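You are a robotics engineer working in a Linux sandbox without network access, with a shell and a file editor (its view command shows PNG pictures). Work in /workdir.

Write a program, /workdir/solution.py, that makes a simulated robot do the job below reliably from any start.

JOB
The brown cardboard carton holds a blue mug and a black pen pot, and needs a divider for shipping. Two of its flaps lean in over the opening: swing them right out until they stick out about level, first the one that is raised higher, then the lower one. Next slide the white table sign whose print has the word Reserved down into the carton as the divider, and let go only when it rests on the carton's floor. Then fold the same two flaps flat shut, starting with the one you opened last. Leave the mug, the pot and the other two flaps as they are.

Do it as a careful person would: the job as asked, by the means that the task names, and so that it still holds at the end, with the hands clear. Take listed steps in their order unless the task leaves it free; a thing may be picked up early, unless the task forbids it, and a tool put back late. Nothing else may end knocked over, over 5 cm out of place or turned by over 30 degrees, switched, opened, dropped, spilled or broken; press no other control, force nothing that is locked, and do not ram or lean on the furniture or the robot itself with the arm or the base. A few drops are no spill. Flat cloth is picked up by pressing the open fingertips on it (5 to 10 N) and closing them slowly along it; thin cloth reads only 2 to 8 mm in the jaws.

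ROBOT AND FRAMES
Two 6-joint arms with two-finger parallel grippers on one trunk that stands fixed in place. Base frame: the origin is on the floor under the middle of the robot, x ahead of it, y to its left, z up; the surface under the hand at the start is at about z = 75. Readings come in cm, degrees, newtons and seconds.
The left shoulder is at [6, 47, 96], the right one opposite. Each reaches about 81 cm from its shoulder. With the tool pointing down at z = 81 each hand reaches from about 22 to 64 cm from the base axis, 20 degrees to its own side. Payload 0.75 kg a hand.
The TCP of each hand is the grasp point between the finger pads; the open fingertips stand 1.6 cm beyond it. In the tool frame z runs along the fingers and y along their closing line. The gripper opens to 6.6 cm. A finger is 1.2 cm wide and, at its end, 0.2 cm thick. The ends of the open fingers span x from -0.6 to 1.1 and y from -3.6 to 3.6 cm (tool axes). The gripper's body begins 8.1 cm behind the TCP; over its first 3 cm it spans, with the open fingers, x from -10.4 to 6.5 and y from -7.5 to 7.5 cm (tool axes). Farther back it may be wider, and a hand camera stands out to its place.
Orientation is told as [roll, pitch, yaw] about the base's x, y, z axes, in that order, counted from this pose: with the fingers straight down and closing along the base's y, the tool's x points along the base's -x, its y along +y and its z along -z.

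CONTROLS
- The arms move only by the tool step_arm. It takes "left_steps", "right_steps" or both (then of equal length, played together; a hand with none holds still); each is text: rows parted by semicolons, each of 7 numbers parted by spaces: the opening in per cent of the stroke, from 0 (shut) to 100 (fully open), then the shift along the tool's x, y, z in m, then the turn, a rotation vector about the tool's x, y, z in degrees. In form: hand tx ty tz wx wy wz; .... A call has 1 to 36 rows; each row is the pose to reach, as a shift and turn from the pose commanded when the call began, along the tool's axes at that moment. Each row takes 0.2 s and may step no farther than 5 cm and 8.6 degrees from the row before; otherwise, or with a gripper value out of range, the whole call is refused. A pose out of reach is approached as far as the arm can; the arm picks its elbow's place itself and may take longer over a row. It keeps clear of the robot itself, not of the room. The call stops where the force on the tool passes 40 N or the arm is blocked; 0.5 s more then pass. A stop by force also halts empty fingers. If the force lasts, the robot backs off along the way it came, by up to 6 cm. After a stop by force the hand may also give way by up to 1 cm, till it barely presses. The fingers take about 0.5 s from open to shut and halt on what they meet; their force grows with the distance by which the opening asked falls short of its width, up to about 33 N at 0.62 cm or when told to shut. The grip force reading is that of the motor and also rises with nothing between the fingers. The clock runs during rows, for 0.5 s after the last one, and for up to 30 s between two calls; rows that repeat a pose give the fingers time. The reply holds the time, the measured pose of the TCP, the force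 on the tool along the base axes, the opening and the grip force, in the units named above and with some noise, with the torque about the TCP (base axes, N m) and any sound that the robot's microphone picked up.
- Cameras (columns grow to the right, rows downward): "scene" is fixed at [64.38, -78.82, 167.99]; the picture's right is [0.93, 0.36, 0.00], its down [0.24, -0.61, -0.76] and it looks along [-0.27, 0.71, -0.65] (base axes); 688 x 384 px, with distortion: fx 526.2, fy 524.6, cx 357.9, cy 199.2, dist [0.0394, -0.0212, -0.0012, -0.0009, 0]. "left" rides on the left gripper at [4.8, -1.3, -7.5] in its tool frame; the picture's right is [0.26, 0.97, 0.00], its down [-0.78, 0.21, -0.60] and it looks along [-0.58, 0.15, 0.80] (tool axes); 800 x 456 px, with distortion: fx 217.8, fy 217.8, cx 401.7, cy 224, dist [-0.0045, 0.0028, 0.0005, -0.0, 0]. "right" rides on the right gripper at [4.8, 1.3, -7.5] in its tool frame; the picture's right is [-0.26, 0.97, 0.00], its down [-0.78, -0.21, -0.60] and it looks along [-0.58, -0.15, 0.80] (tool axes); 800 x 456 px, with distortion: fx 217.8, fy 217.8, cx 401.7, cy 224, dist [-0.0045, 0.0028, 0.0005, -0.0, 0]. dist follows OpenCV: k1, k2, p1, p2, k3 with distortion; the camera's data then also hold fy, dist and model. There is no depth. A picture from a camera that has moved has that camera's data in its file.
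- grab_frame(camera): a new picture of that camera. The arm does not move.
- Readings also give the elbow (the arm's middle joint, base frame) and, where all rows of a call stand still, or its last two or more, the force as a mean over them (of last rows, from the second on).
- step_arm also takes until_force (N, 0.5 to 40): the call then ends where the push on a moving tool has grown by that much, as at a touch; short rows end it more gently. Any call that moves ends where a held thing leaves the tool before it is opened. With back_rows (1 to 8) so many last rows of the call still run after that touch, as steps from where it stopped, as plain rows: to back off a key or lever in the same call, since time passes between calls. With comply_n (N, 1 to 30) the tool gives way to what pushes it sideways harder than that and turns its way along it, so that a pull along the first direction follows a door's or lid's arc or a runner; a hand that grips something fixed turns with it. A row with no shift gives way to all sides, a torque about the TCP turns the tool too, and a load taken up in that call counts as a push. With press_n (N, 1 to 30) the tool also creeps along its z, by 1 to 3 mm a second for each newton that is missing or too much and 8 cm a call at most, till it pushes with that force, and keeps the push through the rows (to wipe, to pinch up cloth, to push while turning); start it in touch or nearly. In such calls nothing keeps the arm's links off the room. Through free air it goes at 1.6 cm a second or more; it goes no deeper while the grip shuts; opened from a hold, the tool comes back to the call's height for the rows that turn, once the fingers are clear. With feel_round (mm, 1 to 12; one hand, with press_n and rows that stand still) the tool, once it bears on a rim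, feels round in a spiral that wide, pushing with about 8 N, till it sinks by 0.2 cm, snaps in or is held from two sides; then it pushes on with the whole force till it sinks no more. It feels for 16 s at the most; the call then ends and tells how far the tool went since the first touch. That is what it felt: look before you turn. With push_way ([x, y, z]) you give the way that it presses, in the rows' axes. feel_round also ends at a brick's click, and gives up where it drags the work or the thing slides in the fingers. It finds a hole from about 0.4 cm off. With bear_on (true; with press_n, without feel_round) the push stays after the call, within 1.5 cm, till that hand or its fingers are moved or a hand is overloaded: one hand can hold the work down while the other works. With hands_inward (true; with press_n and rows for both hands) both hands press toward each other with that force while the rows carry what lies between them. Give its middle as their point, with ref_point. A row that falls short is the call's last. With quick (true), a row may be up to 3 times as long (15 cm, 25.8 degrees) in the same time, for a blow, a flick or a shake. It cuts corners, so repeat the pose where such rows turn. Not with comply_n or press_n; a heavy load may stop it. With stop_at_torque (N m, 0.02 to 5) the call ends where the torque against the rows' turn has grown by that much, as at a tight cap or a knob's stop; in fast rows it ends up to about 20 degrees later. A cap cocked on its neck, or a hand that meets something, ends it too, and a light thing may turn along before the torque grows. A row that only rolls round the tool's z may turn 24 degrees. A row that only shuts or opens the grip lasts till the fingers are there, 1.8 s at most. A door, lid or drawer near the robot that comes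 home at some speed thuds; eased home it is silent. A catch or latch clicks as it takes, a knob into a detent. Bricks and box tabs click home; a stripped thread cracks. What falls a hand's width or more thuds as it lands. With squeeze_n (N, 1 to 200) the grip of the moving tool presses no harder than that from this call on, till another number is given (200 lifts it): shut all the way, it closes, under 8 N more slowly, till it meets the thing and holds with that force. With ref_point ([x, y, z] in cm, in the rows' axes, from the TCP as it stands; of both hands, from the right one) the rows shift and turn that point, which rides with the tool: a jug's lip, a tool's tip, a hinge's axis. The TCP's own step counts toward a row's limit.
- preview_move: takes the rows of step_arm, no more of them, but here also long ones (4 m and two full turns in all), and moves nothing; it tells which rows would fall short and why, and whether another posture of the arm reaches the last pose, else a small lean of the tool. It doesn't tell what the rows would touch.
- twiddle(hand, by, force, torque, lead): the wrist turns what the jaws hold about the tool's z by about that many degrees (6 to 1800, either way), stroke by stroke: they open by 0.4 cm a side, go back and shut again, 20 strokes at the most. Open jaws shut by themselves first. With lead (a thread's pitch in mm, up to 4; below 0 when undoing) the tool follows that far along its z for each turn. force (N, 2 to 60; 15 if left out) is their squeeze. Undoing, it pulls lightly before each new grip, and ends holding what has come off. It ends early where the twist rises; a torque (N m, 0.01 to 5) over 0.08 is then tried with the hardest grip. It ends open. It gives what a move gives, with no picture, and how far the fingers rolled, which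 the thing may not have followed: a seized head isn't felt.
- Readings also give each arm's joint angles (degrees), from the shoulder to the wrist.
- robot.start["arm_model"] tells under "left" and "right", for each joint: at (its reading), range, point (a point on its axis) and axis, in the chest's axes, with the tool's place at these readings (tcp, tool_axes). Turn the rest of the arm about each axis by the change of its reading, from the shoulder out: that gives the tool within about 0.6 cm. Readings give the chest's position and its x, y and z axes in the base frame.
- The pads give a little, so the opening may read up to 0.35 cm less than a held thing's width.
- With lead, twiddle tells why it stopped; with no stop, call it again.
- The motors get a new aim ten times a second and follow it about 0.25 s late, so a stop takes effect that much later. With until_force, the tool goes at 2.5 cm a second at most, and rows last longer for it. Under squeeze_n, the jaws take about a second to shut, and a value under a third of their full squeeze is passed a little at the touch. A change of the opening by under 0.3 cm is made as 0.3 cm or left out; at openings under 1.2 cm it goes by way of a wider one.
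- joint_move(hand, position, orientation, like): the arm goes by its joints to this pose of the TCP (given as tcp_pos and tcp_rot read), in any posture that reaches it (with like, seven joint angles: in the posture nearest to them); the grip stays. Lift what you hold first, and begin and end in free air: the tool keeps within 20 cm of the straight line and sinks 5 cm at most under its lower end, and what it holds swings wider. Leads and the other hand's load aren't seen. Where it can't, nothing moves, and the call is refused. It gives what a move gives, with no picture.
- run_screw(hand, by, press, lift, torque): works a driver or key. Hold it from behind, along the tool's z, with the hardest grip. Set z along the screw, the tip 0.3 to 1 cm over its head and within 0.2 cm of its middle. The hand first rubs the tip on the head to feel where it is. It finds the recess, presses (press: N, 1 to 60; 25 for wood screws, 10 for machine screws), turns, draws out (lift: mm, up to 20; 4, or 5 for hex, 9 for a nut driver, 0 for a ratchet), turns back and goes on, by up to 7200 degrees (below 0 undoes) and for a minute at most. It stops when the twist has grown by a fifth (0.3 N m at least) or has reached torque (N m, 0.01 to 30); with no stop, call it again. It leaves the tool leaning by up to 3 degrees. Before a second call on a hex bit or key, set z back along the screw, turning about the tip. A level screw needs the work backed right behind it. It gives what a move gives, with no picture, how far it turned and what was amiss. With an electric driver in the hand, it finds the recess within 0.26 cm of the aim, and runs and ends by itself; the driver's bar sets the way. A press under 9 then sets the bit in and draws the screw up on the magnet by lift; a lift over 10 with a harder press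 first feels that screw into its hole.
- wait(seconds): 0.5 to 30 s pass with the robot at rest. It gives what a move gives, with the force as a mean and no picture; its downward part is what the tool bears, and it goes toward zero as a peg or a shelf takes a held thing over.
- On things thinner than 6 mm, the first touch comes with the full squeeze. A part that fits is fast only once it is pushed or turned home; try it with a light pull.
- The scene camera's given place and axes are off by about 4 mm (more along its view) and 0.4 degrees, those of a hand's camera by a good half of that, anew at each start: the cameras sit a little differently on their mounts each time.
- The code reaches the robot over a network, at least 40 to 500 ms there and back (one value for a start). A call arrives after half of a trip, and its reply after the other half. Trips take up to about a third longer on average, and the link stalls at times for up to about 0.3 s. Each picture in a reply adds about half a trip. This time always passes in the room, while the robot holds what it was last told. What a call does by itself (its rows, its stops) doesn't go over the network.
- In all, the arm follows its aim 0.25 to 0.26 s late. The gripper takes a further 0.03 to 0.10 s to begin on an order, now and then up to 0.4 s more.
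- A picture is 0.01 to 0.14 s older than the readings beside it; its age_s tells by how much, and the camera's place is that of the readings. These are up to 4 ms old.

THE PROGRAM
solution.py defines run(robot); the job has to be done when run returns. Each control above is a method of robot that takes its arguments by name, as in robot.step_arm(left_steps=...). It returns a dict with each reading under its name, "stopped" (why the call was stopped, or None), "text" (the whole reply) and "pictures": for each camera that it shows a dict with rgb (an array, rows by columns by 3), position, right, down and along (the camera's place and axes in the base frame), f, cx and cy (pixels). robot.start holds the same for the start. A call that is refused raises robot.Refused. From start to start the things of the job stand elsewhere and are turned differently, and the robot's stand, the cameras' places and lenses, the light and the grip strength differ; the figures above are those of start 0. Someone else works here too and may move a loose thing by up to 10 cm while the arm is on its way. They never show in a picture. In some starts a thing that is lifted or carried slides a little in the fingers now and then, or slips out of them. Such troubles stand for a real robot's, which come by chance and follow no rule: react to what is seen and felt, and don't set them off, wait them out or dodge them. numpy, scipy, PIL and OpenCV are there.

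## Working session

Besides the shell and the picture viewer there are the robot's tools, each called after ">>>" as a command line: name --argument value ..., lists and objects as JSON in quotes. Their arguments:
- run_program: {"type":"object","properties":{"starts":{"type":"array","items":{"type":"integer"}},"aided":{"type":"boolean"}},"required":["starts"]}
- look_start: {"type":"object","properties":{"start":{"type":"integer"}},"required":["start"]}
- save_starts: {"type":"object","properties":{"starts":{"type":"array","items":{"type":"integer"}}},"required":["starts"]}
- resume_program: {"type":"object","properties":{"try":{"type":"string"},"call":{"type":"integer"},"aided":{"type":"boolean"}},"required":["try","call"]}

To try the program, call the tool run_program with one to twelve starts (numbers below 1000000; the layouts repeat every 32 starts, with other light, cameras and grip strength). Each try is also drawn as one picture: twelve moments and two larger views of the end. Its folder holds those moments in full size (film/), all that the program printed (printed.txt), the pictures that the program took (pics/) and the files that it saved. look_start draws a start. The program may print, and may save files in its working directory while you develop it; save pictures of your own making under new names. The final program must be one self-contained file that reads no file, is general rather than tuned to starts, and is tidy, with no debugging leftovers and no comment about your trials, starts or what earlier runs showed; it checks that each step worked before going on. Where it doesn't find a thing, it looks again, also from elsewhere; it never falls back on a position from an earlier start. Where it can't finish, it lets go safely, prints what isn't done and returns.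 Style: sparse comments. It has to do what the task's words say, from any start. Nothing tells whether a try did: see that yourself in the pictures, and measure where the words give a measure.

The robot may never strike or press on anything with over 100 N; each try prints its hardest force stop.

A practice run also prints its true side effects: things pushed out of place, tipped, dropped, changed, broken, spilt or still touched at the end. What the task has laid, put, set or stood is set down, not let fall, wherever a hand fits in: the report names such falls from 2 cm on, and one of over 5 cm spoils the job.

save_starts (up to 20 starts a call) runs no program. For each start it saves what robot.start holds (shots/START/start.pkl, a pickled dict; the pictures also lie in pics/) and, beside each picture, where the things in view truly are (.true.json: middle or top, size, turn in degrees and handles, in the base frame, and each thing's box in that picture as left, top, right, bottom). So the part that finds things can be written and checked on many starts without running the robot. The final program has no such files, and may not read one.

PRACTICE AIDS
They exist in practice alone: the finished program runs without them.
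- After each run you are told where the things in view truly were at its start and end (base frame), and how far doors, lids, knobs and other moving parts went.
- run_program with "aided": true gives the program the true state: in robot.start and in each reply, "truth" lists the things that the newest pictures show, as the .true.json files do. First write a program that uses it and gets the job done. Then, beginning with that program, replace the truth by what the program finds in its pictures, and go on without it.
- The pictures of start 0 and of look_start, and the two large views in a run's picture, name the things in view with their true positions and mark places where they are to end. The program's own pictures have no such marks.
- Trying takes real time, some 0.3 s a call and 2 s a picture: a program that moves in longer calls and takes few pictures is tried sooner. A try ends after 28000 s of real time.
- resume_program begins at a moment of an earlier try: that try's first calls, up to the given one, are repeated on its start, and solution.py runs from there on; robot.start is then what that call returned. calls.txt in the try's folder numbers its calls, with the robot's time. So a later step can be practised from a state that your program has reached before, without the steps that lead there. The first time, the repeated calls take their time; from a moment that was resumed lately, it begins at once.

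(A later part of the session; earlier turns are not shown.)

>>> run_program --starts '[339,340,341,342,343,344]'

```text
start 339: the program ran to its end; ended at 500 s after 178 calls; force stops 0; side effects: none; picture: runs/041_start339/film.png
truly, at the start (base frame, cm): carton near flap middle [64.8, -17.2, 94.0], turned to -35.1 degrees (shut -90.0, open 104.0); carton far flap middle [54.0, -1.8, 91.9], turned to -60.2 degrees (shut -90.0, open 72.0); table sign middle [43.7, 23.8, 80.4], turned 109.0 degrees; place card middle [30.0, -73.3, 75.1], turned -92.0 degrees; place card middle [30.0, -56.3, 75.1], turned -85.0 degrees; carton room flap middle [43.1, -19.7, 85.0], turned to 128.2 degrees (shut -90.0, open 128.0); rubber stamp middle [38.0, -82.0, 78.9], turned -90.0 degrees
truly, at the end (base frame, cm): carton near flap middle [62.9, -14.5, 88.5], turned to -90.0 degrees (shut -90.0, open 104.0); carton far flap middle [54.8, -1.9, 88.5], turned to -90.0 degrees (shut -90.0, open 72.0); table sign middle [59.0, -9.6, 80.8], turned 124.0 degrees; place card middle [30.0, -56.3, 75.1], turned -85.0 degrees
truly, parts that move: carton near flap turns from -90 (shut) to 104 (open) degrees: -35.1 at the start, -90 to 101.7 on the way, -90 at the end; carton far flap turns from -90 (shut) to 72 (open) degrees: -60.2 at the start, -90 to 100.8 on the way, -90 at the end; carton room flap turns from -90 (shut) to 128 (open) degrees: 128.2 at the start, 128.2 to 129.7 on the way, 129.7 at the end; carton wall flap turns from -90 (shut) to 3 (open) degrees: 3 at the start, 3 to 3.4 on the way, 3.3 at the end; back leaf of the table 9 card turns from 0 (shut) to 180 (open) degrees: -0 at the start, -0 to -0 on the way, -0 at the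 end

start 340: the program ran to its end; ended at 613 s after 203 calls; force stops 0; side effects: none; picture: runs/041_start340/film.png
truly, at the start (base frame, cm): carton near flap middle [62.0, -19.1, 94.0], turned to -35.1 degrees (shut -90.0, open 104.0); carton far flap middle [44.3, -13.0, 91.9], turned to -60.2 degrees (shut -90.0, open 72.0); table sign middle [37.2, 17.6, 80.4], turned 71.0 degrees; carton room flap middle [45.9, -33.8, 85.0], turned to 128.2 degrees (shut -90.0, open 128.0); carton wall flap middle [57.0, -2.0, 96.6], turned to 3.0 degrees (shut -90.0, open 3.0); mug middle [47.4, -24.1, 80.1], turned 161.0 degrees; open carton middle [52.2, -15.7, 82.0], turned 71.0 degrees
truly, at the end (base frame, cm): carton near flap middle [58.3, -17.8, 88.5], turned to -90.0 degrees (shut -90.0, open 104.0); carton far flap middle [44.2, -12.5, 88.5], turned to -90.0 degrees (shut -90.0, open 72.0); table sign middle [49.8, -15.3, 80.8], turned 161.0 degrees; carton room flap middle [44.6, -33.1, 84.9], turned to 129.3 degrees (shut -90.0, open 128.0); place card middle [25.0, -59.9, 75.1], turned -85.0 degrees
truly, parts that move: carton near flap turns from -90 (shut) to 104 (open) degrees: -35.1 at the start, -90 to 99.3 on the way, -90 at the end; carton far flap turns from -90 (shut) to 72 (open) degrees: -60.2 at the start, -90 to 96.3 on the way, -90 at the end; carton room flap turns from -90 (shut) to 128 (open) degrees: 128.2 at the start, 128.2 to 129.3 on the way, 129.3 at the end; carton wall flap turns from -90 (shut) to 3 (open) degrees: 3 at the start, 3 to 3.1 on the way, 3.1 at the end; back leaf of the table 9 card turns from 0 (shut) to 180 (open) degrees: -0 at the start, -0 to -0 on the way, -0 at the end

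start 341: the program ran to its end; ended at 525 s after 184 calls; force stops 0; side effects: none; picture: runs/041_start341/film.png
truly, at the start (base frame, cm): carton near flap middle [28.1, 4.0, 94.0], turned to -35.1 degrees (shut -90.0, open 104.0); carton far flap middle [44.6, -4.9, 91.9], turned to -60.2 degrees (shut -90.0, open 72.0); table sign middle [40.9, 53.9, 80.4], turned 20.0 degrees; carton wall flap middle [30.3, -13.7, 96.6], turned to 3.0 degrees (shut -90.0, open 3.0); carton room flap middle [46.3, 16.0, 85.0], turned to 128.2 degrees (shut -90.0, open 128.0); open carton middle [37.2, -0.9, 82.0], turned -118.0 degrees; place card middle [30.0, -51.6, 75.1], turned -92.0 degrees; place card middle [30.0, -34.6, 75.1], turned -85.0 degrees; microfibre cloth middle [56.8, -69.8, 75.3], its own corners [[69.6, -81.2, 75.3], [68.4, -57.9, 75.4], [44.8, -58.9, 75.3], [45.9, -82.2, 75.3]], 100% lying open; wet wipes pack middle [79.3, -40.5, 92.6]
truly, at the end (base frame, cm): carton near flap middle [30.6, 2.6, 88.5], turned to -90.0 degrees (shut -90.0, open 104.0); carton far flap middle [43.8, -4.5, 88.5], turned to -90.0 degrees (shut -90.0, open 72.0); table sign middle [36.4, -1.3, 80.8], turned -29.0 degrees; carton wall flap middle [30.3, -13.7, 96.6], turned to 3.1 degrees (shut -90.0, open 3.0); place card middle [30.0, -51.6, 75.1], turned -92.0 degrees
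truly, parts that move: carton near flap turns from -90 (shut) to 104 (open) degrees: -35.1 at the start, -90 to 94.4 on the way, -90 at the end; carton far flap turns from -90 (shut) to 72 (open) degrees: -60.2 at the start, -90 to 95.6 on the way, -90 at the end; carton wall flap turns from -90 (shut) to 3 (open) degrees: 3 at the start, 3 to 3.1 on the way, 3.1 at the end; carton room flap turns from -90 (shut) to 128 (open) degrees: 128.2 at the start, 128.2 to 129 on the way, 129 at the end; right cable flap turns from 0 (shut) to 100 (open) degrees: -0 at the start, -0 to -0 on the way, -0 at the end; back leaf of the table 8 card turns from 0 (shut) to 180 (open) degrees: -0 at the start, -0 to -0 on the way, -0 at the end

start 342: the program ran to its end; ended at 596 s after 201 calls; force stops 0; side effects: none; picture: runs/041_start342/film.png
truly, at the start (base frame, cm): carton near flap middle [37.5, -13.4, 94.0], turned to -35.1 degrees (shut -90.0, open 104.0); carton far flap middle [55.9, -17.3, 91.9], turned to -60.2 degrees (shut -90.0, open 72.0); table sign middle [32.6, 19.3, 80.4], turned 67.0 degrees; carton wall flap middle [44.7, -29.8, 96.6], turned to 3.0 degrees (shut -90.0, open 3.0); carton room flap middle [51.7, 3.2, 85.0], turned to 128.2 degrees (shut -90.0, open 128.0); open carton middle [47.7, -15.6, 82.0], turned -102.0 degrees; mug middle [51.4, -6.7, 80.1], turned -12.0 degrees; place card middle [30.0, -53.6, 75.1], turned -85.0 degrees; wet wipes pack middle [79.3, -45.5, 92.6]
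truly, at the end (base frame, cm): carton near flap middle [40.4, -14.0, 88.5], turned to -90.0 degrees (shut -90.0, open 104.0); carton far flap middle [55.1, -17.2, 88.5], turned to -90.0 degrees (shut -90.0, open 72.0); table sign middle [49.3, -15.0, 80.8], turned -10.0 degrees; carton wall flap middle [44.7, -29.8, 96.6], turned to 3.1 degrees (shut -90.0, open 3.0); place card middle [30.0, -53.6, 75.1], turned -85.0 degrees
truly, parts that move: carton near flap turns from -90 (shut) to 104 (open) degrees: -35.1 at the start, -90 to 100.6 on the way, -90 at the end; carton far flap turns from -90 (shut) to 72 (open) degrees: -60.2 at the start, -90 to 98.9 on the way, -90 at the end; carton wall flap turns from -90 (shut) to 3 (open) degrees: 3 at the start, 3 to 3.1 on the way, 3.1 at the end; carton room flap turns from -90 (shut) to 128 (open) degrees: 128.2 at the start, 128.2 to 128.9 on the way, 128.9 at the end

start 343: the program ran to its end; ended at 411 s after 145 calls; force stops 0; side effects: none; picture: runs/041_start343/film.png
truly, at the start (base frame, cm): carton near flap middle [52.9, -10.8, 94.0], turned to -35.1 degrees (shut -90.0, open 104.0); carton far flap middle [52.9, 8.0, 91.9], turned to -60.2 degrees (shut -90.0, open 72.0); table sign middle [43.4, 32.7, 80.4], turned 152.0 degrees; carton room flap middle [33.7, -0.5, 85.0], turned to 128.2 degrees (shut -90.0, open 128.0); mug middle [43.4, 1.4, 80.1], turned 90.0 degrees; open carton middle [52.9, -0.4, 82.0], turned 0.0 degrees; place card middle [40.0, -56.5, 75.1], turned -92.0 degrees; rubber stamp middle [48.0, -62.0, 78.9], turned -90.0 degrees; ink pad middle [41.4, -77.0, 75.6], turned -90.0 degrees; carton wall flap middle [67.4, -0.3, 96.6], turned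 to 3.0 degrees (shut -90.0, open 3.0); ink pad lid middle [48.9, -77.0, 75.5], turned to 178.0 degrees (shut 0.0, open 178.0)
truly, at the end (base frame, cm): carton near flap middle [52.9, -7.9, 88.5], turned to -90.0 degrees (shut -90.0, open 104.0); carton far flap middle [52.9, 7.1, 88.5], turned to -90.0 degrees (shut -90.0, open 72.0); table sign middle [52.6, -0.4, 80.8], turned 97.0 degrees
truly, parts that move: carton near flap turns from -90 (shut) to 104 (open) degrees: -35.1 at the start, -90 to 97 on the way, -90 at the end; carton far flap turns from -90 (shut) to 72 (open) degrees: -60.2 at the start, -90 to 96 on the way, -90 at the end; carton room flap turns from -90 (shut) to 128 (open) degrees: 128.2 at the start, 128.2 to 128.8 on the way, 128.8 at the end; carton wall flap turns from -90 (shut) to 3 (open) degrees: 3 at the start, 3 to 3.1 on the way, 3.1 at the end; ink pad lid turns from 0 (shut) to 178 (open) degrees: 178 at the start, 178 to 178 on the way, 178 at the end; back leaf of the table 9 card turns from 0 (shut) to 180 (open) degrees: -0 at the start, -0 to -0 on the way, -0 at the end

start 344: the program ran to its end; ended at 1069 s after 313 calls; force stops 0; side effects: none; picture: runs/041_start344/film.png
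truly, at the start (base frame, cm): carton near flap middle [59.2, -38.6, 94.0], turned to -35.1 degrees (shut -90.0, open 104.0); carton far flap middle [40.4, -38.5, 91.9], turned to -60.2 degrees (shut -90.0, open 72.0); table sign middle [35.4, 14.7, 80.4], turned 179.0 degrees; carton wall flap middle [48.9, -24.0, 96.6], turned to 3.0 degrees (shut -90.0, open 3.0); open carton middle [48.8, -38.5, 82.0], turned 90.0 degrees; pen pot middle [48.8, -29.0, 80.3], turned 90.0 degrees; mug middle [47.0, -48.0, 80.1], turned 180.0 degrees; carton room flap middle [48.7, -57.7, 85.0], turned to 128.2 degrees (shut -90.0, open 128.0)
truly, at the end (base frame, cm): carton near flap middle [55.3, -38.7, 88.5], turned to -90.0 degrees (shut -90.0, open 104.0); carton far flap middle [40.3, -38.4, 88.5], turned to -90.0 degrees (shut -90.0, open 72.0); table sign middle [48.3, -37.6, 80.8], turned -1.0 degrees; place card middle [25.0, -69.4, 75.1], turned -85.0 degrees; carton room flap middle [47.5, -57.6, 84.8], turned to 130.5 degrees (shut -90.0, open 128.0)
truly, parts that move: carton near flap turns from -90 (shut) to 104 (open) degrees: -35.1 at the start, -90 to 102.4 on the way, -90 at the end; carton far flap turns from -90 (shut) to 72 (open) degrees: -60.2 at the start, -90 to 99.1 on the way, -90 at the end; carton wall flap turns from -90 (shut) to 3 (open) degrees: 3 at the start, 3 to 3.2 on the way, 3.2 at the end; carton room flap turns from -90 (shut) to 128 (open) degrees: 128.2 at the start, 128.2 to 130.5 on the way, 130.5 at the end; left cable flap turns from 0 (shut) to 100 (open) degrees: -0 at the start, -0 to -0 on the way, -0 at the end; back leaf of the table 9 card turns from 0 (shut) to 180 (open) degrees: -0 at the start, -0 to -0 on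 the way, -0 at the end
```

>>> run_program --starts '[345,346,347,348,349,350,351]'

```text
start 345: the program ran to its end; ended at 500 s after 182 calls; force stops 0; side effects: none; picture: runs/042_start345/film.png
truly, at the start (base frame, cm): carton near flap middle [34.3, -1.7, 94.0], turned to -35.1 degrees (shut -90.0, open 104.0); carton far flap middle [52.9, 0.6, 91.9], turned to -60.2 degrees (shut -90.0, open 72.0); table sign middle [43.2, 38.0, 80.4], turned 79.0 degrees; carton wall flap middle [46.4, -14.8, 96.6], turned to 3.0 degrees (shut -90.0, open 3.0); carton room flap middle [42.3, 18.6, 85.0], turned to 128.2 degrees (shut -90.0, open 128.0); mug middle [45.2, 9.2, 80.1], turned 7.0 degrees; open carton middle [44.6, -0.4, 82.0], turned -83.0 degrees; pen pot middle [45.8, -9.8, 80.3], turned -83.0 degrees
truly, at the end (base frame, cm): carton near flap middle [35.7, -1.5, 88.5], turned to -90.0 degrees (shut -90.0, open 104.0); carton far flap middle [50.6, 0.2, 88.5], turned to -90.0 degrees (shut -90.0, open 72.0); table sign middle [42.9, -0.9, 80.8], turned 7.0 degrees; place card middle [35.0, -58.4, 75.1], turned -92.0 degrees; place card middle [35.0, -41.4, 75.1], turned -85.0 degrees; rubber stamp middle [43.0, -57.0, 78.9], turned -90.0 degrees
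truly, parts that move: carton near flap turns from -90 (shut) to 104 (open) degrees: -35.1 at the start, -90 to 96.8 on the way, -90 at the end; carton far flap turns from -90 (shut) to 72 (open) degrees: -60.2 at the start, -90 to 97.1 on the way, -90 at the end; carton wall flap turns from -90 (shut) to 3 (open) degrees: 3 at the start, 3 to 3.1 on the way, 3.1 at the end; carton room flap turns from -90 (shut) to 128 (open) degrees: 128.2 at the start, 128.2 to 128.9 on the way, 128.9 at the end; back leaf of the table 9 card turns from 0 (shut) to 180 (open) degrees: -0 at the start, -0 to -0 on the way, -0 at the end

start 346: the program ran to its end; ended at 652 s after 217 calls; force stops 0; side effects: none; picture: runs/042_start346/film.png
truly, at the start (base frame, cm): carton near flap middle [56.7, -19.1, 94.0], turned to -35.1 degrees (shut -90.0, open 104.0); carton far flap middle [39.5, -11.6, 91.9], turned to -60.2 degrees (shut -90.0, open 72.0); table sign middle [34.7, 28.4, 80.4], turned 28.0 degrees; carton room flap middle [39.6, -32.6, 85.0], turned to 128.2 degrees (shut -90.0, open 128.0); carton wall flap middle [53.0, -1.6, 96.6], turned to 3.0 degrees (shut -90.0, open 3.0); mug middle [41.8, -23.0, 80.1], turned 157.0 degrees; open carton middle [47.2, -15.0, 82.0], turned 67.0 degrees; pen pot middle [51.0, -6.3, 80.3], turned 67.0 degrees; place card middle [30.0, -45.8, 75.1], turned -85.0 degrees; wet wipes pack middle [79.3, -25.5, 92.6]; microfibre cloth middle [56.8, -54.8, 75.3], its own corners [[69.6, -66.2, 75.3], [68.4, -42.9, 75.4], [44.8, -43.9, 75.3], [46.0, -67.2, 75.3]], 100% lying open
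truly, at the end (base frame, cm): carton near flap middle [53.4, -17.8, 88.5], turned to -90.0 degrees (shut -90.0, open 104.0); carton far flap middle [39.7, -11.7, 88.5], turned to -90.0 degrees (shut -90.0, open 72.0); table sign middle [46.8, -14.5, 80.8], turned -24.0 degrees; carton room flap middle [38.9, -32.3, 84.9], turned to 129.1 degrees (shut -90.0, open 128.0); place card middle [30.0, -45.8, 75.1], turned -85.0 degrees; place card middle [30.0, -62.8, 75.1], turned -92.0 degrees
truly, parts that move: carton near flap turns from -90 (shut) to 104 (open) degrees: -35.1 at the start, -90 to 95.3 on the way, -90 at the end; carton far flap turns from -90 (shut) to 72 (open) degrees: -60.2 at the start, -90 to 99 on the way, -90 at the end; carton room flap turns from -90 (shut) to 128 (open) degrees: 128.2 at the start, 128.2 to 129.1 on the way, 129.1 at the end; carton wall flap turns from -90 (shut) to 3 (open) degrees: 3 at the start, 3 to 3.1 on the way, 3.1 at the end; back leaf of the table 9 card turns from 0 (shut) to 180 (open) degrees: -0 at the start, -0 to -0 on the way, -0 at the end; left cable flap turns from 0 (shut) to 100 (open) degrees: -0 at the start, -0 to -0 on the way, -0 at the end
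Setback: the sign does not show under the hand.

start 347: the program ran to its end; ended at 617 s after 203 calls; force stops 0; side effects: none; picture: runs/042_start347/film.png
truly, at the start (base frame, cm): carton near flap middle [64.0, -24.6, 94.0], turned to -35.1 degrees (shut -90.0, open 104.0); carton far flap middle [53.2, -9.2, 91.9], turned to -60.2 degrees (shut -90.0, open 72.0); table sign middle [54.4, 27.5, 80.4], turned 7.0 degrees; carton room flap middle [42.3, -27.1, 85.0], turned to 128.2 degrees (shut -90.0, open 128.0); mug middle [49.2, -20.1, 80.1], turned 125.0 degrees; carton wall flap middle [69.9, -7.7, 96.6], turned to 3.0 degrees (shut -90.0, open 3.0)
truly, at the end (base frame, cm): carton near flap middle [62.5, -22.4, 88.5], turned to -90.0 degrees (shut -90.0, open 104.0); carton far flap middle [54.2, -9.9, 88.5], turned to -90.0 degrees (shut -90.0, open 72.0); table sign middle [58.5, -17.9, 80.8], turned 121.0 degrees; place card middle [30.4, -54.0, 75.1], turned -85.0 degrees; carton room flap middle [42.4, -26.7, 84.9], turned to 129.2 degrees (shut -90.0, open 128.0)
truly, parts that move: carton near flap turns from -90 (shut) to 104 (open) degrees: -35.1 at the start, -90 to 97.5 on the way, -90 at the end; carton far flap turns from -90 (shut) to 72 (open) degrees: -60.2 at the start, -90 to 98.3 on the way, -90 at the end; carton room flap turns from -90 (shut) to 128 (open) degrees: 128.2 at the start, 128.2 to 129.2 on the way, 129.2 at the end; carton wall flap turns from -90 (shut) to 3 (open) degrees: 3 at the start, 2.9 to 3.1 on the way, 2.9 at the end; back leaf of the table 9 card turns from 0 (shut) to 180 (open) degrees: -0 at the start, -0 to -0 on the way, -0 at the end; right cable flap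 turns from 0 (shut) to 100 (open) degrees: -0 at the start, -0 to -0 on the way, -0 at the end; back leaf of the table 8 card turns from 0 (shut) to 180 (open) degrees: -0 at the start, -0 to -0 on the way, -0 at the end

start 348: the program ran to its end; ended at 484 s after 157 calls; force stops 0; side effects: none; picture: runs/042_start348/film.png
truly, at the start (base frame, cm): carton near flap middle [48.3, 12.3, 94.0], turned to -35.1 degrees (shut -90.0, open 104.0); carton far flap middle [52.7, -6.0, 91.9], turned to -60.2 degrees (shut -90.0, open 72.0); table sign middle [34.7, 36.5, 80.4], turned -43.0 degrees; carton wall flap middle [36.6, -1.2, 96.6], turned to 3.0 degrees (shut -90.0, open 3.0); pen pot middle [41.5, 0.0, 80.3], turned -166.0 degrees; open carton middle [50.7, 2.2, 82.0], turned -166.0 degrees; mug middle [60.4, 2.7, 80.1], turned -76.0 degrees; carton room flap middle [69.4, 6.7, 85.0], turned to 128.2 degrees (shut -90.0, open 128.0)
truly, at the end (base frame, cm): carton near flap middle [49.0, 9.5, 88.5], turned to -90.0 degrees (shut -90.0, open 104.0); carton far flap middle [52.5, -5.1, 88.5], turned to -90.0 degrees (shut -90.0, open 72.0); table sign middle [50.1, 2.1, 80.8], turned -77.0 degrees; place card middle [30.0, -48.2, 75.1], turned -85.0 degrees
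truly, parts that move: carton near flap turns from -90 (shut) to 104 (open) degrees: -35.1 at the start, -90 to 98 on the way, -90 at the end; carton far flap turns from -90 (shut) to 72 (open) degrees: -60.2 at the start, -90 to 99.4 on the way, -90 at the end; carton wall flap turns from -90 (shut) to 3 (open) degrees: 3 at the start, 3 to 3.1 on the way, 3.1 at the end; carton room flap turns from -90 (shut) to 128 (open) degrees: 128.2 at the start, 128.2 to 128.9 on the way, 128.9 at the end; right cable flap turns from 0 (shut) to 100 (open) degrees: -0 at the start, -0 to -0 on the way, -0 at the end

start 349: the program ran to its end; ended at 490 s after 162 calls; force stops 0; side effects: none; picture: runs/042_start349/film.png
truly, at the start (base frame, cm): carton near flap middle [45.1, 0.1, 94.0], turned to -35.1 degrees (shut -90.0, open 104.0); carton far flap middle [48.9, -18.3, 91.9], turned to -60.2 degrees (shut -90.0, open 72.0); table sign middle [55.6, 29.0, 80.4], turned -96.0 degrees; carton top [47.2, -10.1, 75.4], turned -168.0 degrees; carton wall flap middle [33.0, -13.1, 96.6], turned to 3.0 degrees (shut -90.0, open 3.0); pen pot middle [37.9, -12.1, 80.3], turned -168.0 degrees; open carton middle [47.2, -10.1, 82.0], turned -168.0 degrees
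truly, at the end (base frame, cm): carton near flap middle [45.7, -2.8, 88.5], turned to -90.0 degrees (shut -90.0, open 104.0); carton far flap middle [48.8, -17.4, 88.5], turned to -90.0 degrees (shut -90.0, open 72.0); table sign middle [47.4, -9.1, 80.8], turned -78.0 degrees; place card middle [30.0, -43.6, 75.1], turned -85.0 degrees; carton wall flap middle [33.0, -13.1, 96.6], turned to 3.1 degrees (shut -90.0, open 3.0); place card middle [30.0, -60.6, 75.1], turned -92.0 degrees
truly, parts that move: carton near flap turns from -90 (shut) to 104 (open) degrees: -35.1 at the start, -90 to 99 on the way, -90 at the end; carton far flap turns from -90 (shut) to 72 (open) degrees: -60.2 at the start, -90 to 99.7 on the way, -90 at the end; carton wall flap turns from -90 (shut) to 3 (open) degrees: 3 at the start, 3 to 3.1 on the way, 3.1 at the end; carton room flap turns from -90 (shut) to 128 (open) degrees: 128.2 at the start, 128.2 to 129 on the way, 129 at the end; right cable flap turns from 0 (shut) to 100 (open) degrees: -0 at the start, -0 to -0 on the way, -0 at the end; back leaf of the table 9 card turns from 0 (shut) to 180 (open) degrees: -0 at the start, -0 to -0 on the way, -0 at the end

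start 350: the program ran to its end; ended at 752 s after 240 calls; force stops 0; side effects: none; picture: runs/042_start350/film.png
truly, at the start (base frame, cm): carton near flap middle [34.6, -27.0, 94.0], turned to -35.1 degrees (shut -90.0, open 104.0); carton far flap middle [53.2, -29.6, 91.9], turned to -60.2 degrees (shut -90.0, open 72.0); table sign middle [49.6, 14.4, 80.4], turned 31.0 degrees; carton wall flap middle [42.9, -42.8, 96.6], turned to 3.0 degrees (shut -90.0, open 3.0); pen pot middle [43.6, -37.8, 80.3], turned -98.0 degrees; open carton middle [44.9, -28.4, 82.0], turned -98.0 degrees; mug middle [48.0, -19.2, 80.1], turned -8.0 degrees; carton room flap middle [47.6, -9.4, 85.0], turned to 128.2 degrees (shut -90.0, open 128.0)
truly, at the end (base frame, cm): carton near flap middle [37.2, -27.6, 88.5], turned to -90.0 degrees (shut -90.0, open 104.0); carton far flap middle [52.1, -29.6, 88.5], turned to -90.0 degrees (shut -90.0, open 72.0); table sign middle [43.7, -28.1, 80.8], turned -7.0 degrees; carton wall flap middle [42.7, -43.1, 96.6], turned to 3.1 degrees (shut -90.0, open 3.0); place card middle [30.0, -57.5, 75.1], turned -85.0 degrees; pen pot middle [43.5, -38.0, 80.3], turned -97.0 degrees
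truly, parts that move: carton near flap turns from -90 (shut) to 104 (open) degrees: -35.1 at the start, -90 to 94 on the way, -90 at the end; carton far flap turns from -90 (shut) to 72 (open) degrees: -60.2 at the start, -90 to 96.6 on the way, -90 at the end; carton wall flap turns from -90 (shut) to 3 (open) degrees: 3 at the start, 3 to 3.1 on the way, 3.1 at the end; carton room flap turns from -90 (shut) to 128 (open) degrees: 128.2 at the start, 128.2 to 129.1 on the way, 129.1 at the end; back leaf of the table 9 card turns from 0 (shut) to 180 (open) degrees: -0 at the start, -0 to -0 on the way, -0 at the end

start 351: the program ran to its end; ended at 473 s after 168 calls; force stops 0; side effects: none; picture: runs/042_start351/film.png
truly, at the start (base frame, cm): carton near flap middle [50.4, -27.4, 94.0], turned to -35.1 degrees (shut -90.0, open 104.0); carton far flap middle [61.1, -12.0, 91.9], turned to -60.2 degrees (shut -90.0, open 72.0); table sign middle [53.1, 29.9, 80.4], turned 101.0 degrees; carton room flap middle [40.6, -7.9, 85.0], turned to 128.2 degrees (shut -90.0, open 128.0); carton wall flap middle [68.2, -27.2, 96.6], turned to 3.0 degrees (shut -90.0, open 3.0); open carton middle [56.3, -18.9, 82.0], turned -35.0 degrees
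truly, at the end (base frame, cm): carton near flap middle [52.0, -25.0, 88.5], turned to -90.0 degrees (shut -90.0, open 104.0); carton far flap middle [60.6, -12.7, 88.5], turned to -90.0 degrees (shut -90.0, open 72.0); table sign middle [56.8, -18.8, 80.8], turned 56.0 degrees; place card middle [35.0, -58.3, 75.1], turned -85.0 degrees
truly, parts that move: carton near flap turns from -90 (shut) to 104 (open) degrees: -35.1 at the start, -90 to 95.7 on the way, -90 at the end; carton far flap turns from -90 (shut) to 72 (open) degrees: -60.2 at the start, -90 to 98.4 on the way, -90 at the end; carton room flap turns from -90 (shut) to 128 (open) degrees: 128.2 at the start, 128.2 to 128.8 on the way, 128.8 at the end; carton wall flap turns from -90 (shut) to 3 (open) degrees: 3 at the start, 3 to 3.1 on the way, 3.1 at the end; right cable flap turns from 0 (shut) to 100 (open) degrees: -0 at the start, -0 to -0 on the way, -0 at the end
```

```bash
cd /workdir && for r in runs/041_*; do echo "== $r: $(cat $r/printed.txt)"; done
```

```text
== runs/041_start339: 
== runs/041_start340: 
== runs/041_start341: 
== runs/041_start342: 
== runs/041_start343: 
== runs/041_start344: 
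```

>>> run_program --starts '[320,322,323,326,328,333,337]'

```text
start 320: the program ran to its end; ended at 529 s after 173 calls; force stops 0; side effects: none; picture: runs/043_start320/film.png
truly, at the start (base frame, cm): carton near flap middle [40.8, 15.9, 94.0], turned to -35.1 degrees (shut -90.0, open 104.0); carton far flap middle [43.4, -2.7, 91.9], turned to -60.2 degrees (shut -90.0, open 72.0); table sign middle [38.5, 36.3, 80.4], turned -94.0 degrees; carton wall flap middle [27.8, 3.6, 96.6], turned to 3.0 degrees (shut -90.0, open 3.0); pen pot middle [32.8, 4.3, 80.3], turned -172.0 degrees; open carton middle [42.2, 5.6, 82.0], turned -172.0 degrees; mug middle [51.9, 5.1, 80.1], turned -82.0 degrees; carton room flap middle [61.2, 8.3, 85.0], turned to 128.2 degrees (shut -90.0, open 128.0)
truly, at the end (base frame, cm): carton near flap middle [41.2, 13.0, 88.5], turned to -90.0 degrees (shut -90.0, open 104.0); carton far flap middle [43.2, -1.8, 88.5], turned to -90.0 degrees (shut -90.0, open 72.0); table sign middle [41.2, 5.2, 80.8], turned -82.0 degrees; place card middle [20.0, -48.8, 75.1], turned -85.0 degrees; place card middle [20.0, -65.8, 75.1], turned -92.0 degrees
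truly, parts that move: carton near flap turns from -90 (shut) to 104 (open) degrees: -35.1 at the start, -90 to 96.8 on the way, -90 at the end; carton far flap turns from -90 (shut) to 72 (open) degrees: -60.2 at the start, -90 to 98.2 on the way, -90 at the end; carton wall flap turns from -90 (shut) to 3 (open) degrees: 3 at the start, 3 to 3.1 on the way, 3.1 at the end; carton room flap turns from -90 (shut) to 128 (open) degrees: 128.2 at the start, 128.2 to 128.9 on the way, 128.9 at the end; right cable flap turns from 0 (shut) to 100 (open) degrees: -0 at the start, -0 to -0 on the way, -0 at the end

start 322: the program ran to its end; ended at 584 s after 178 calls; force stops 0; side effects: none; picture: runs/043_start322/film.png
truly, at the start (base frame, cm): carton near flap middle [48.5, -4.6, 94.0], turned to -35.1 degrees (shut -90.0, open 104.0); carton far flap middle [60.4, 10.0, 91.9], turned to -60.2 degrees (shut -90.0, open 72.0); table sign middle [48.7, 41.9, 80.4], turned 158.0 degrees; carton top [55.1, 3.5, 75.4], turned -39.0 degrees; carton room flap middle [40.2, 15.6, 85.0], turned to 128.2 degrees (shut -90.0, open 128.0); rubber stamp middle [38.0, -72.0, 78.9], turned -90.0 degrees; place card middle [34.2, -56.0, 75.1], turned -92.0 degrees; mug middle [48.9, 10.9, 80.1], turned 51.0 degrees; ink pad middle [31.4, -87.0, 75.6], turned -90.0 degrees; ink pad lid middle [38.9, -87.0, 75.5], turned to 178.0 degrees (shut 0.0, open 178.0); microfibre cloth middle [56.8, -54.8, 75.3], its own corners [[69.6, -66.2, 75.3], [68.4, -42.9, 75.4], [44.8, -43.9, 75.3], [45.9, -67.2, 75.3]], 100% lying open; open carton middle [55.1, 3.5, 82.0], turned -39.0 degrees; place card middle [34.2, -39.0, 75.1], turned -85.0 degrees; back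 leaf of the table 9 card middle [34.2, -39.0, 75.0], turned to -0.0 degrees (shut 0.0, open 180.0); carton wall flap middle [66.4, -5.7, 96.6], turned to 3.0 degrees (shut -90.0, open 3.0)
truly, at the end (base frame, cm): carton near flap middle [50.5, -2.3, 88.5], turned to -90.0 degrees (shut -90.0, open 104.0); carton far flap middle [59.9, 9.5, 88.5], turned to -90.0 degrees (shut -90.0, open 72.0); table sign middle [55.6, 3.6, 80.8], turned 50.0 degrees; place card middle [34.2, -56.0, 75.1], turned -92.0 degrees; place card middle [34.2, -39.0, 75.1], turned -85.0 degrees
truly, parts that move: carton near flap turns from -90 (shut) to 104 (open) degrees: -35.1 at the start, -90 to 99.2 on the way, -90 at the end; carton far flap turns from -90 (shut) to 72 (open) degrees: -60.2 at the start, -90 to 97.3 on the way, -90 at the end; carton room flap turns from -90 (shut) to 128 (open) degrees: 128.2 at the start, 128.2 to 129.3 on the way, 129.3 at the end; ink pad lid turns from 0 (shut) to 178 (open) degrees: 178 at the start, 178 to 178 on the way, 178 at the end; back leaf of the table 9 card turns from 0 (shut) to 180 (open) degrees: -0 at the start, -0 to -0 on the way, -0 at the end; carton wall flap turns from -90 (shut) to 3 (open) degrees: 3 at the start, 3 to 3.1 on the way, 3 at the end; left latch of the clear box turns from 0 (shut) to 158 (open) degrees: 158 at the start, 158 to 158 on the way, 158 at the end

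start 323: the program ran to its end; ended at 424 s after 147 calls; force stops 0; side effects: none; picture: runs/043_start323/film.png
truly, at the start (base frame, cm): carton near flap middle [37.7, 0.7, 94.0], turned to -35.1 degrees (shut -90.0, open 104.0); carton far flap middle [41.5, -17.7, 91.9], turned to -60.2 degrees (shut -90.0, open 72.0); table sign middle [46.9, 37.9, 80.4], turned -124.0 degrees; carton wall flap middle [25.6, -12.5, 96.6], turned to 3.0 degrees (shut -90.0, open 3.0); pen pot middle [30.5, -11.4, 80.3], turned -168.0 degrees; open carton middle [39.8, -9.5, 82.0], turned -168.0 degrees; mug middle [49.5, -9.3, 80.1], turned -78.0 degrees; carton room flap middle [58.6, -5.6, 85.0], turned to 128.2 degrees (shut -90.0, open 128.0); place card middle [35.0, -47.2, 75.1], turned -85.0 degrees
truly, at the end (base frame, cm): carton near flap middle [38.3, -2.2, 88.5], turned to -90.0 degrees (shut -90.0, open 104.0); carton far flap middle [41.3, -16.9, 88.5], turned to -90.0 degrees (shut -90.0, open 72.0); table sign middle [39.5, -9.9, 80.8], turned 104.0 degrees; carton wall flap middle [25.5, -12.5, 96.6], turned to 3.1 degrees (shut -90.0, open 3.0); place card middle [35.0, -47.2, 75.1], turned -85.0 degrees
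truly, parts that move: carton near flap turns from -90 (shut) to 104 (open) degrees: -35.1 at the start, -90 to 100.1 on the way, -90 at the end; carton far flap turns from -90 (shut) to 72 (open) degrees: -60.2 at the start, -90 to 97 on the way, -90 at the end; carton wall flap turns from -90 (shut) to 3 (open) degrees: 3 at the start, 3 to 3.1 on the way, 3.1 at the end; carton room flap turns from -90 (shut) to 128 (open) degrees: 128.2 at the start, 128.2 to 128.9 on the way, 128.9 at the end; right cable flap turns from 0 (shut) to 100 (open) degrees: -0 at the start, -0 to -0 on the way, -0 at the end

start 326: the program ran to its end; ended at 516 s after 171 calls; force stops 0; side effects: none; picture: runs/043_start326/film.png
truly, at the start (base frame, cm): carton near flap middle [56.0, -14.8, 94.0], turned to -35.1 degrees (shut -90.0, open 104.0); carton far flap middle [57.1, 4.0, 91.9], turned to -60.2 degrees (shut -90.0, open 72.0); table sign middle [52.9, 29.4, 80.4], turned 124.0 degrees; carton room flap middle [37.4, -3.3, 85.0], turned to 128.2 degrees (shut -90.0, open 128.0); rubber stamp middle [38.0, -87.0, 78.9], turned -90.0 degrees; mug middle [47.2, -2.1, 80.1], turned 87.0 degrees; place card middle [30.0, -58.6, 75.1], turned -92.0 degrees; open carton middle [56.6, -4.4, 82.0], turned -3.0 degrees; microfibre cloth middle [56.8, -69.8, 75.3], its own corners [[69.6, -81.2, 75.3], [68.4, -57.9, 75.4], [44.8, -58.9, 75.3], [45.9, -82.2, 75.3]], 100% lying open; ink pad middle [31.4, -102.0, 75.6], turned -90.0 degrees
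truly, at the end (base frame, cm): carton near flap middle [56.2, -11.9, 88.5], turned to -90.0 degrees (shut -90.0, open 104.0); carton far flap middle [57.0, 3.1, 88.5], turned to -90.0 degrees (shut -90.0, open 72.0); table sign middle [56.2, -4.9, 80.8], turned 84.0 degrees; place card middle [30.0, -58.6, 75.1], turned -92.0 degrees; place card middle [30.0, -41.6, 75.1], turned -85.0 degrees
truly, parts that move: carton near flap turns from -90 (shut) to 104 (open) degrees: -35.1 at the start, -90 to 94.9 on the way, -90 at the end; carton far flap turns from -90 (shut) to 72 (open) degrees: -60.2 at the start, -90 to 96.9 on the way, -90 at the end; carton room flap turns from -90 (shut) to 128 (open) degrees: 128.2 at the start, 128.2 to 128.9 on the way, 128.9 at the end; back leaf of the table 9 card turns from 0 (shut) to 180 (open) degrees: -0 at the start, -0 to -0 on the way, -0 at the end; carton wall flap turns from -90 (shut) to 3 (open) degrees: 3 at the start, 3 to 3.1 on the way, 3.1 at the end; right cable flap turns from 0 (shut) to 100 (open) degrees: -0 at the start, -0 to -0 on the way, -0 at the end

start 328: the program ran to its end; ended at 781 s after 296 calls; force stops 0; side effects: none; picture: runs/043_start328/film.png
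truly, at the start (base frame, cm): carton near flap middle [42.5, -17.6, 94.0], turned to -35.1 degrees (shut -90.0, open 104.0); carton far flap middle [55.7, -30.9, 91.9], turned to -60.2 degrees (shut -90.0, open 72.0); table sign middle [47.8, 9.8, 80.4], turned -37.0 degrees; carton wall flap middle [39.5, -35.3, 96.6], turned to 3.0 degrees (shut -90.0, open 3.0); open carton middle [49.8, -25.0, 82.0], turned -135.0 degrees; carton room flap middle [63.4, -11.5, 85.0], turned to 128.2 degrees (shut -90.0, open 128.0); mug middle [57.8, -19.6, 80.1], turned -45.0 degrees
truly, at the end (base frame, cm): carton near flap middle [43.3, -19.9, 88.5], turned to -90.0 degrees (shut -90.0, open 104.0); carton far flap middle [54.1, -30.3, 88.5], turned to -90.0 degrees (shut -90.0, open 72.0); table sign middle [48.6, -24.3, 80.8], turned 136.0 degrees; carton wall flap middle [38.6, -35.6, 96.6], turned to 2.9 degrees (shut -90.0, open 3.0)
truly, parts that move: carton near flap turns from -90 (shut) to 104 (open) degrees: -35.1 at the start, -90 to 101.3 on the way, -90 at the end; carton far flap turns from -90 (shut) to 72 (open) degrees: -60.2 at the start, -90 to 97.1 on the way, -90 at the end; carton wall flap turns from -90 (shut) to 3 (open) degrees: 3 at the start, 2.9 to 3.1 on the way, 2.9 at the end; carton room flap turns from -90 (shut) to 128 (open) degrees: 128.2 at the start, 128.2 to 129.4 on the way, 129.4 at the end; right cable flap turns from 0 (shut) to 100 (open) degrees: -0 at the start, -0 to -0 on the way, -0 at the end
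Setback: the left arm was stopped: stopped in row 5 (left hand): the held thing left the tool; the commanded pose is now the measured one.

start 333: the program ran to its end; ended at 848 s after 248 calls; force stops 0; side effects: none; picture: runs/043_start333/film.png
truly, at the start (base frame, cm): carton near flap middle [59.5, -21.1, 94.0], turned to -35.1 degrees (shut -90.0, open 104.0); carton far flap middle [41.6, -15.3, 91.9], turned to -60.2 degrees (shut -90.0, open 72.0); table sign middle [39.9, 30.5, 80.4], turned -17.0 degrees; carton wall flap middle [54.1, -4.1, 96.6], turned to 3.0 degrees (shut -90.0, open 3.0); carton room flap middle [43.6, -36.1, 85.0], turned to 128.2 degrees (shut -90.0, open 128.0); mug middle [44.9, -26.4, 80.1], turned 162.0 degrees; open carton middle [49.6, -17.9, 82.0], turned 72.0 degrees; wet wipes pack middle [74.3, -30.5, 92.6]
truly, at the end (base frame, cm): carton near flap middle [55.9, -19.9, 88.5], turned to -90.0 degrees (shut -90.0, open 104.0); carton far flap middle [41.8, -14.9, 88.5], turned to -90.0 degrees (shut -90.0, open 72.0); table sign middle [47.4, -16.0, 80.8], turned -19.0 degrees; carton room flap middle [42.5, -35.3, 84.8], turned to 130.3 degrees (shut -90.0, open 128.0); place card middle [25.0, -51.2, 75.1], turned -85.0 degrees
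truly, parts that move: carton near flap turns from -90 (shut) to 104 (open) degrees: -35.1 at the start, -90 to 100.4 on the way, -90 at the end; carton far flap turns from -90 (shut) to 72 (open) degrees: -60.2 at the start, -90 to 96.4 on the way, -90 at the end; carton wall flap turns from -90 (shut) to 3 (open) degrees: 3 at the start, 3 to 3.2 on the way, 3.2 at the end; carton room flap turns from -90 (shut) to 128 (open) degrees: 128.2 at the start, 128.2 to 130.3 on the way, 130.3 at the end; back leaf of the table 9 card turns from 0 (shut) to 180 (open) degrees: -0 at the start, -0 to -0 on the way, -0 at the end; back leaf of the table 8 card turns from 0 (shut) to 180 (open) degrees: -0 at the start, -0 to -0 on the way, -0 at the end

start 337: the program ran to its end; ended at 695 s after 234 calls; force stops 0; side effects: none; picture: runs/043_start337/film.png
truly, at the start (base frame, cm): carton near flap middle [61.7, -34.5, 94.0], turned to -35.1 degrees (shut -90.0, open 104.0); carton far flap middle [43.1, -32.1, 91.9], turned to -60.2 degrees (shut -90.0, open 72.0); table sign middle [43.4, 11.4, 80.4], turned -150.0 degrees; carton room flap middle [48.9, -52.2, 85.0], turned to 128.2 degrees (shut -90.0, open 128.0); carton wall flap middle [53.3, -18.8, 96.6], turned to 3.0 degrees (shut -90.0, open 3.0); open carton middle [51.4, -33.2, 82.0], turned 83.0 degrees
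truly, at the end (base frame, cm): carton near flap middle [59.0, -34.5, 88.5], turned to -90.0 degrees (shut -90.0, open 104.0); carton far flap middle [44.2, -32.1, 88.5], turned to -90.0 degrees (shut -90.0, open 72.0); table sign middle [51.1, -33.4, 80.8], turned 173.0 degrees; place card middle [30.0, -65.9, 75.1], turned -85.0 degrees
truly, parts that move: carton near flap turns from -90 (shut) to 104 (open) degrees: -35.1 at the start, -90 to 97.8 on the way, -90 at the end; carton far flap turns from -90 (shut) to 72 (open) degrees: -60.2 at the start, -90 to 95.3 on the way, -90 at the end; carton room flap turns from -90 (shut) to 128 (open) degrees: 128.2 at the start, 128.2 to 129.7 on the way, 129.7 at the end; carton wall flap turns from -90 (shut) to 3 (open) degrees: 3 at the start, 3 to 3.1 on the way, 3.1 at the end; left cable flap turns from 0 (shut) to 100 (open) degrees: -0 at the start, -0 to -0 on the way, -0 at the end
```

```bash
cd /workdir && for r in runs/042_* runs/043_*; do echo "== $r: $(cat $r/printed.txt)"; done
```

```text
== runs/042_start345: 
== runs/042_start346: Setback: the sign does not show under the hand.
== runs/042_start347: 
== runs/042_start348: 
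== runs/042_start349: 
== runs/042_start350: 
== runs/042_start351: 
== runs/043_start320: 
== runs/043_start322: 
== runs/043_start323: 
== runs/043_start326: 
== runs/043_start328: Setback: the left arm was stopped: stopped in row 5 (left hand): the held thing left the tool; the commanded pose is now the measured one.
== runs/043_start333: 
== runs/043_start337: 
```

View /workdir/runs/043_start328/film.png

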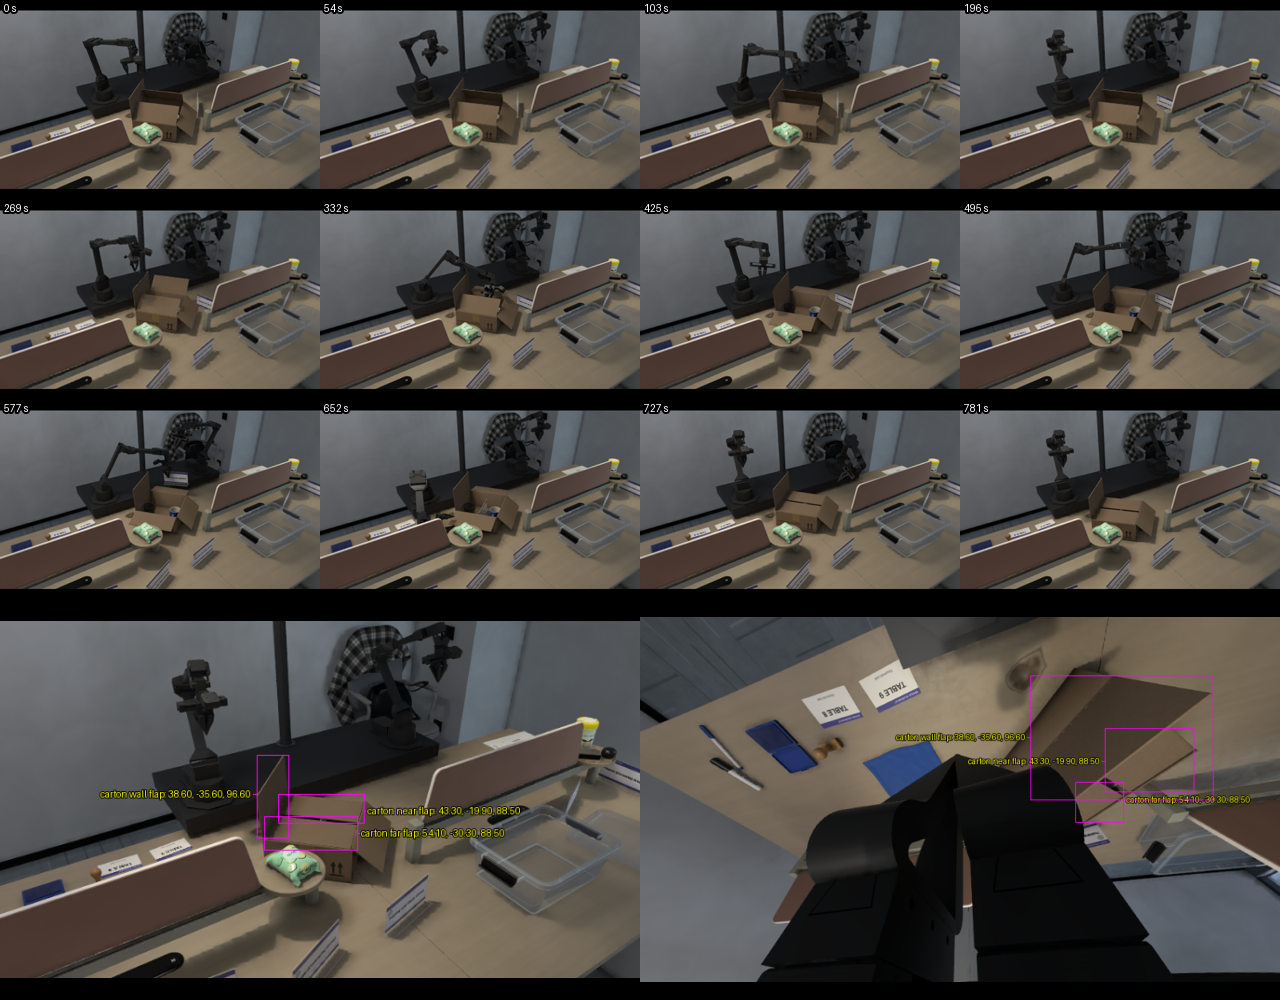

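```bash
cd /workdir && cmp solution.py final_039.py && cmp solution.py runs/043_start328/solution.py && echo "same file" && python3 -m py_compile solution.py && echo compiles; grep -n -E "^(import|from) " solution.py; echo "--- file access / debug:"; grep -n -E "open\(|imwrite|imread|pickle|np\.(load|save)|truth|DEBUG|environ" solution.py | cut -c1-160; echo "--- prints:"; grep -n "print(" solution.py | cut -c1-170; echo "--- comments:"; grep -n "#" solution.py | cut -c1-170; echo "--- printed in last tries:"; for r in runs/039_* runs/040_* runs/041_* runs/042_* runs/043_*; do [ -s $r/printed.txt ] && echo "$r: $(cut -c1-150 $r/printed.txt)"; done
```

```text
same file
compiles
5:from contextlib import suppress
6:from itertools import chain
8:import cv2
9:import numpy as np
10:from PIL import Image, ImageDraw, ImageFont
11:from scipy.optimize import least_squares
12:from scipy.spatial.transform import Rotation
--- file access / debug:
--- prints:
1836:                print('Setback: %s.' % setback)
1874:            print('Not done (%s): %s.' % (trouble, ', '.join(name for name, _ in steps)))
1878:            print('The hands are not clear (%s).' % trouble)
--- comments:
26:# ---------------------------------------------------------------- geometry
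123:# ---------------------------------------------------------------- the things
131:    # per flap: way out, hinge's distance from the middle, hinge's height, half width, length
134:    LEANING = (-45, -45, 3, 128)   # the flaps' angles to begin a search from
136:    BALANCE, GYRATION = np.array([-1.0, -0.4]), 13.0   # middle and radius of its friction on the desk
191:    RESTS = shift(z=[0, 2.44, 2.44]) @ spin(0, [0, 103, -103])   # standing, or fallen on either face
237:# ---------------------------------------------------------------- the arms
242:    BENT = 42   # with a straighter elbow, the joints' friction reads as a large force
243:    # balls (x, y, z, radius) in the tool frame
246:    RIDGES = np.array([[x, y, -7.7] for x in (-2.8, 2.6) for y in (-2.6, 2.6)])   # of the shut fingers, from their tip
259:        # one branch only: elbow up, wrist bent and away from its singular pose
319:# ---------------------------------------------------------------- planning
688:# ---------------------------------------------------------------- seeing
1107:# ---------------------------------------------------------------- moving
1259:# ---------------------------------------------------------------- the job
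1270:        self.home = self.found = None          # the carton's place and its flaps' angles to begin with
1271:        self.expected = self.doubted = None    # poses of the sign
1369:    # ---- the carton and the desk
1475:    # ---- the sign
1578:    HOPELESS = 25   # a plan that costs more would hit something or fall short
1579:    NUDGE = 1.4     # the least slide that is worth making
1593:    # ---- the carton
1652:    # ---- the flaps
1689:    # ---- the sign
1815:    # ---- the whole
--- printed in last tries:
runs/039_start329: Setback: the sign does not show under the hand.
runs/040_start334: Setback: the left arm was stopped: stopped in row 5 (left hand): the held thing left the tool; the commanded pose is now the measured one.
runs/042_start346: Setback: the sign does not show under the hand.
runs/043_start328: Setback: the left arm was stopped: stopped in row 5 (left hand): the held thing left the tool; the commanded pose is now the measured one.
```

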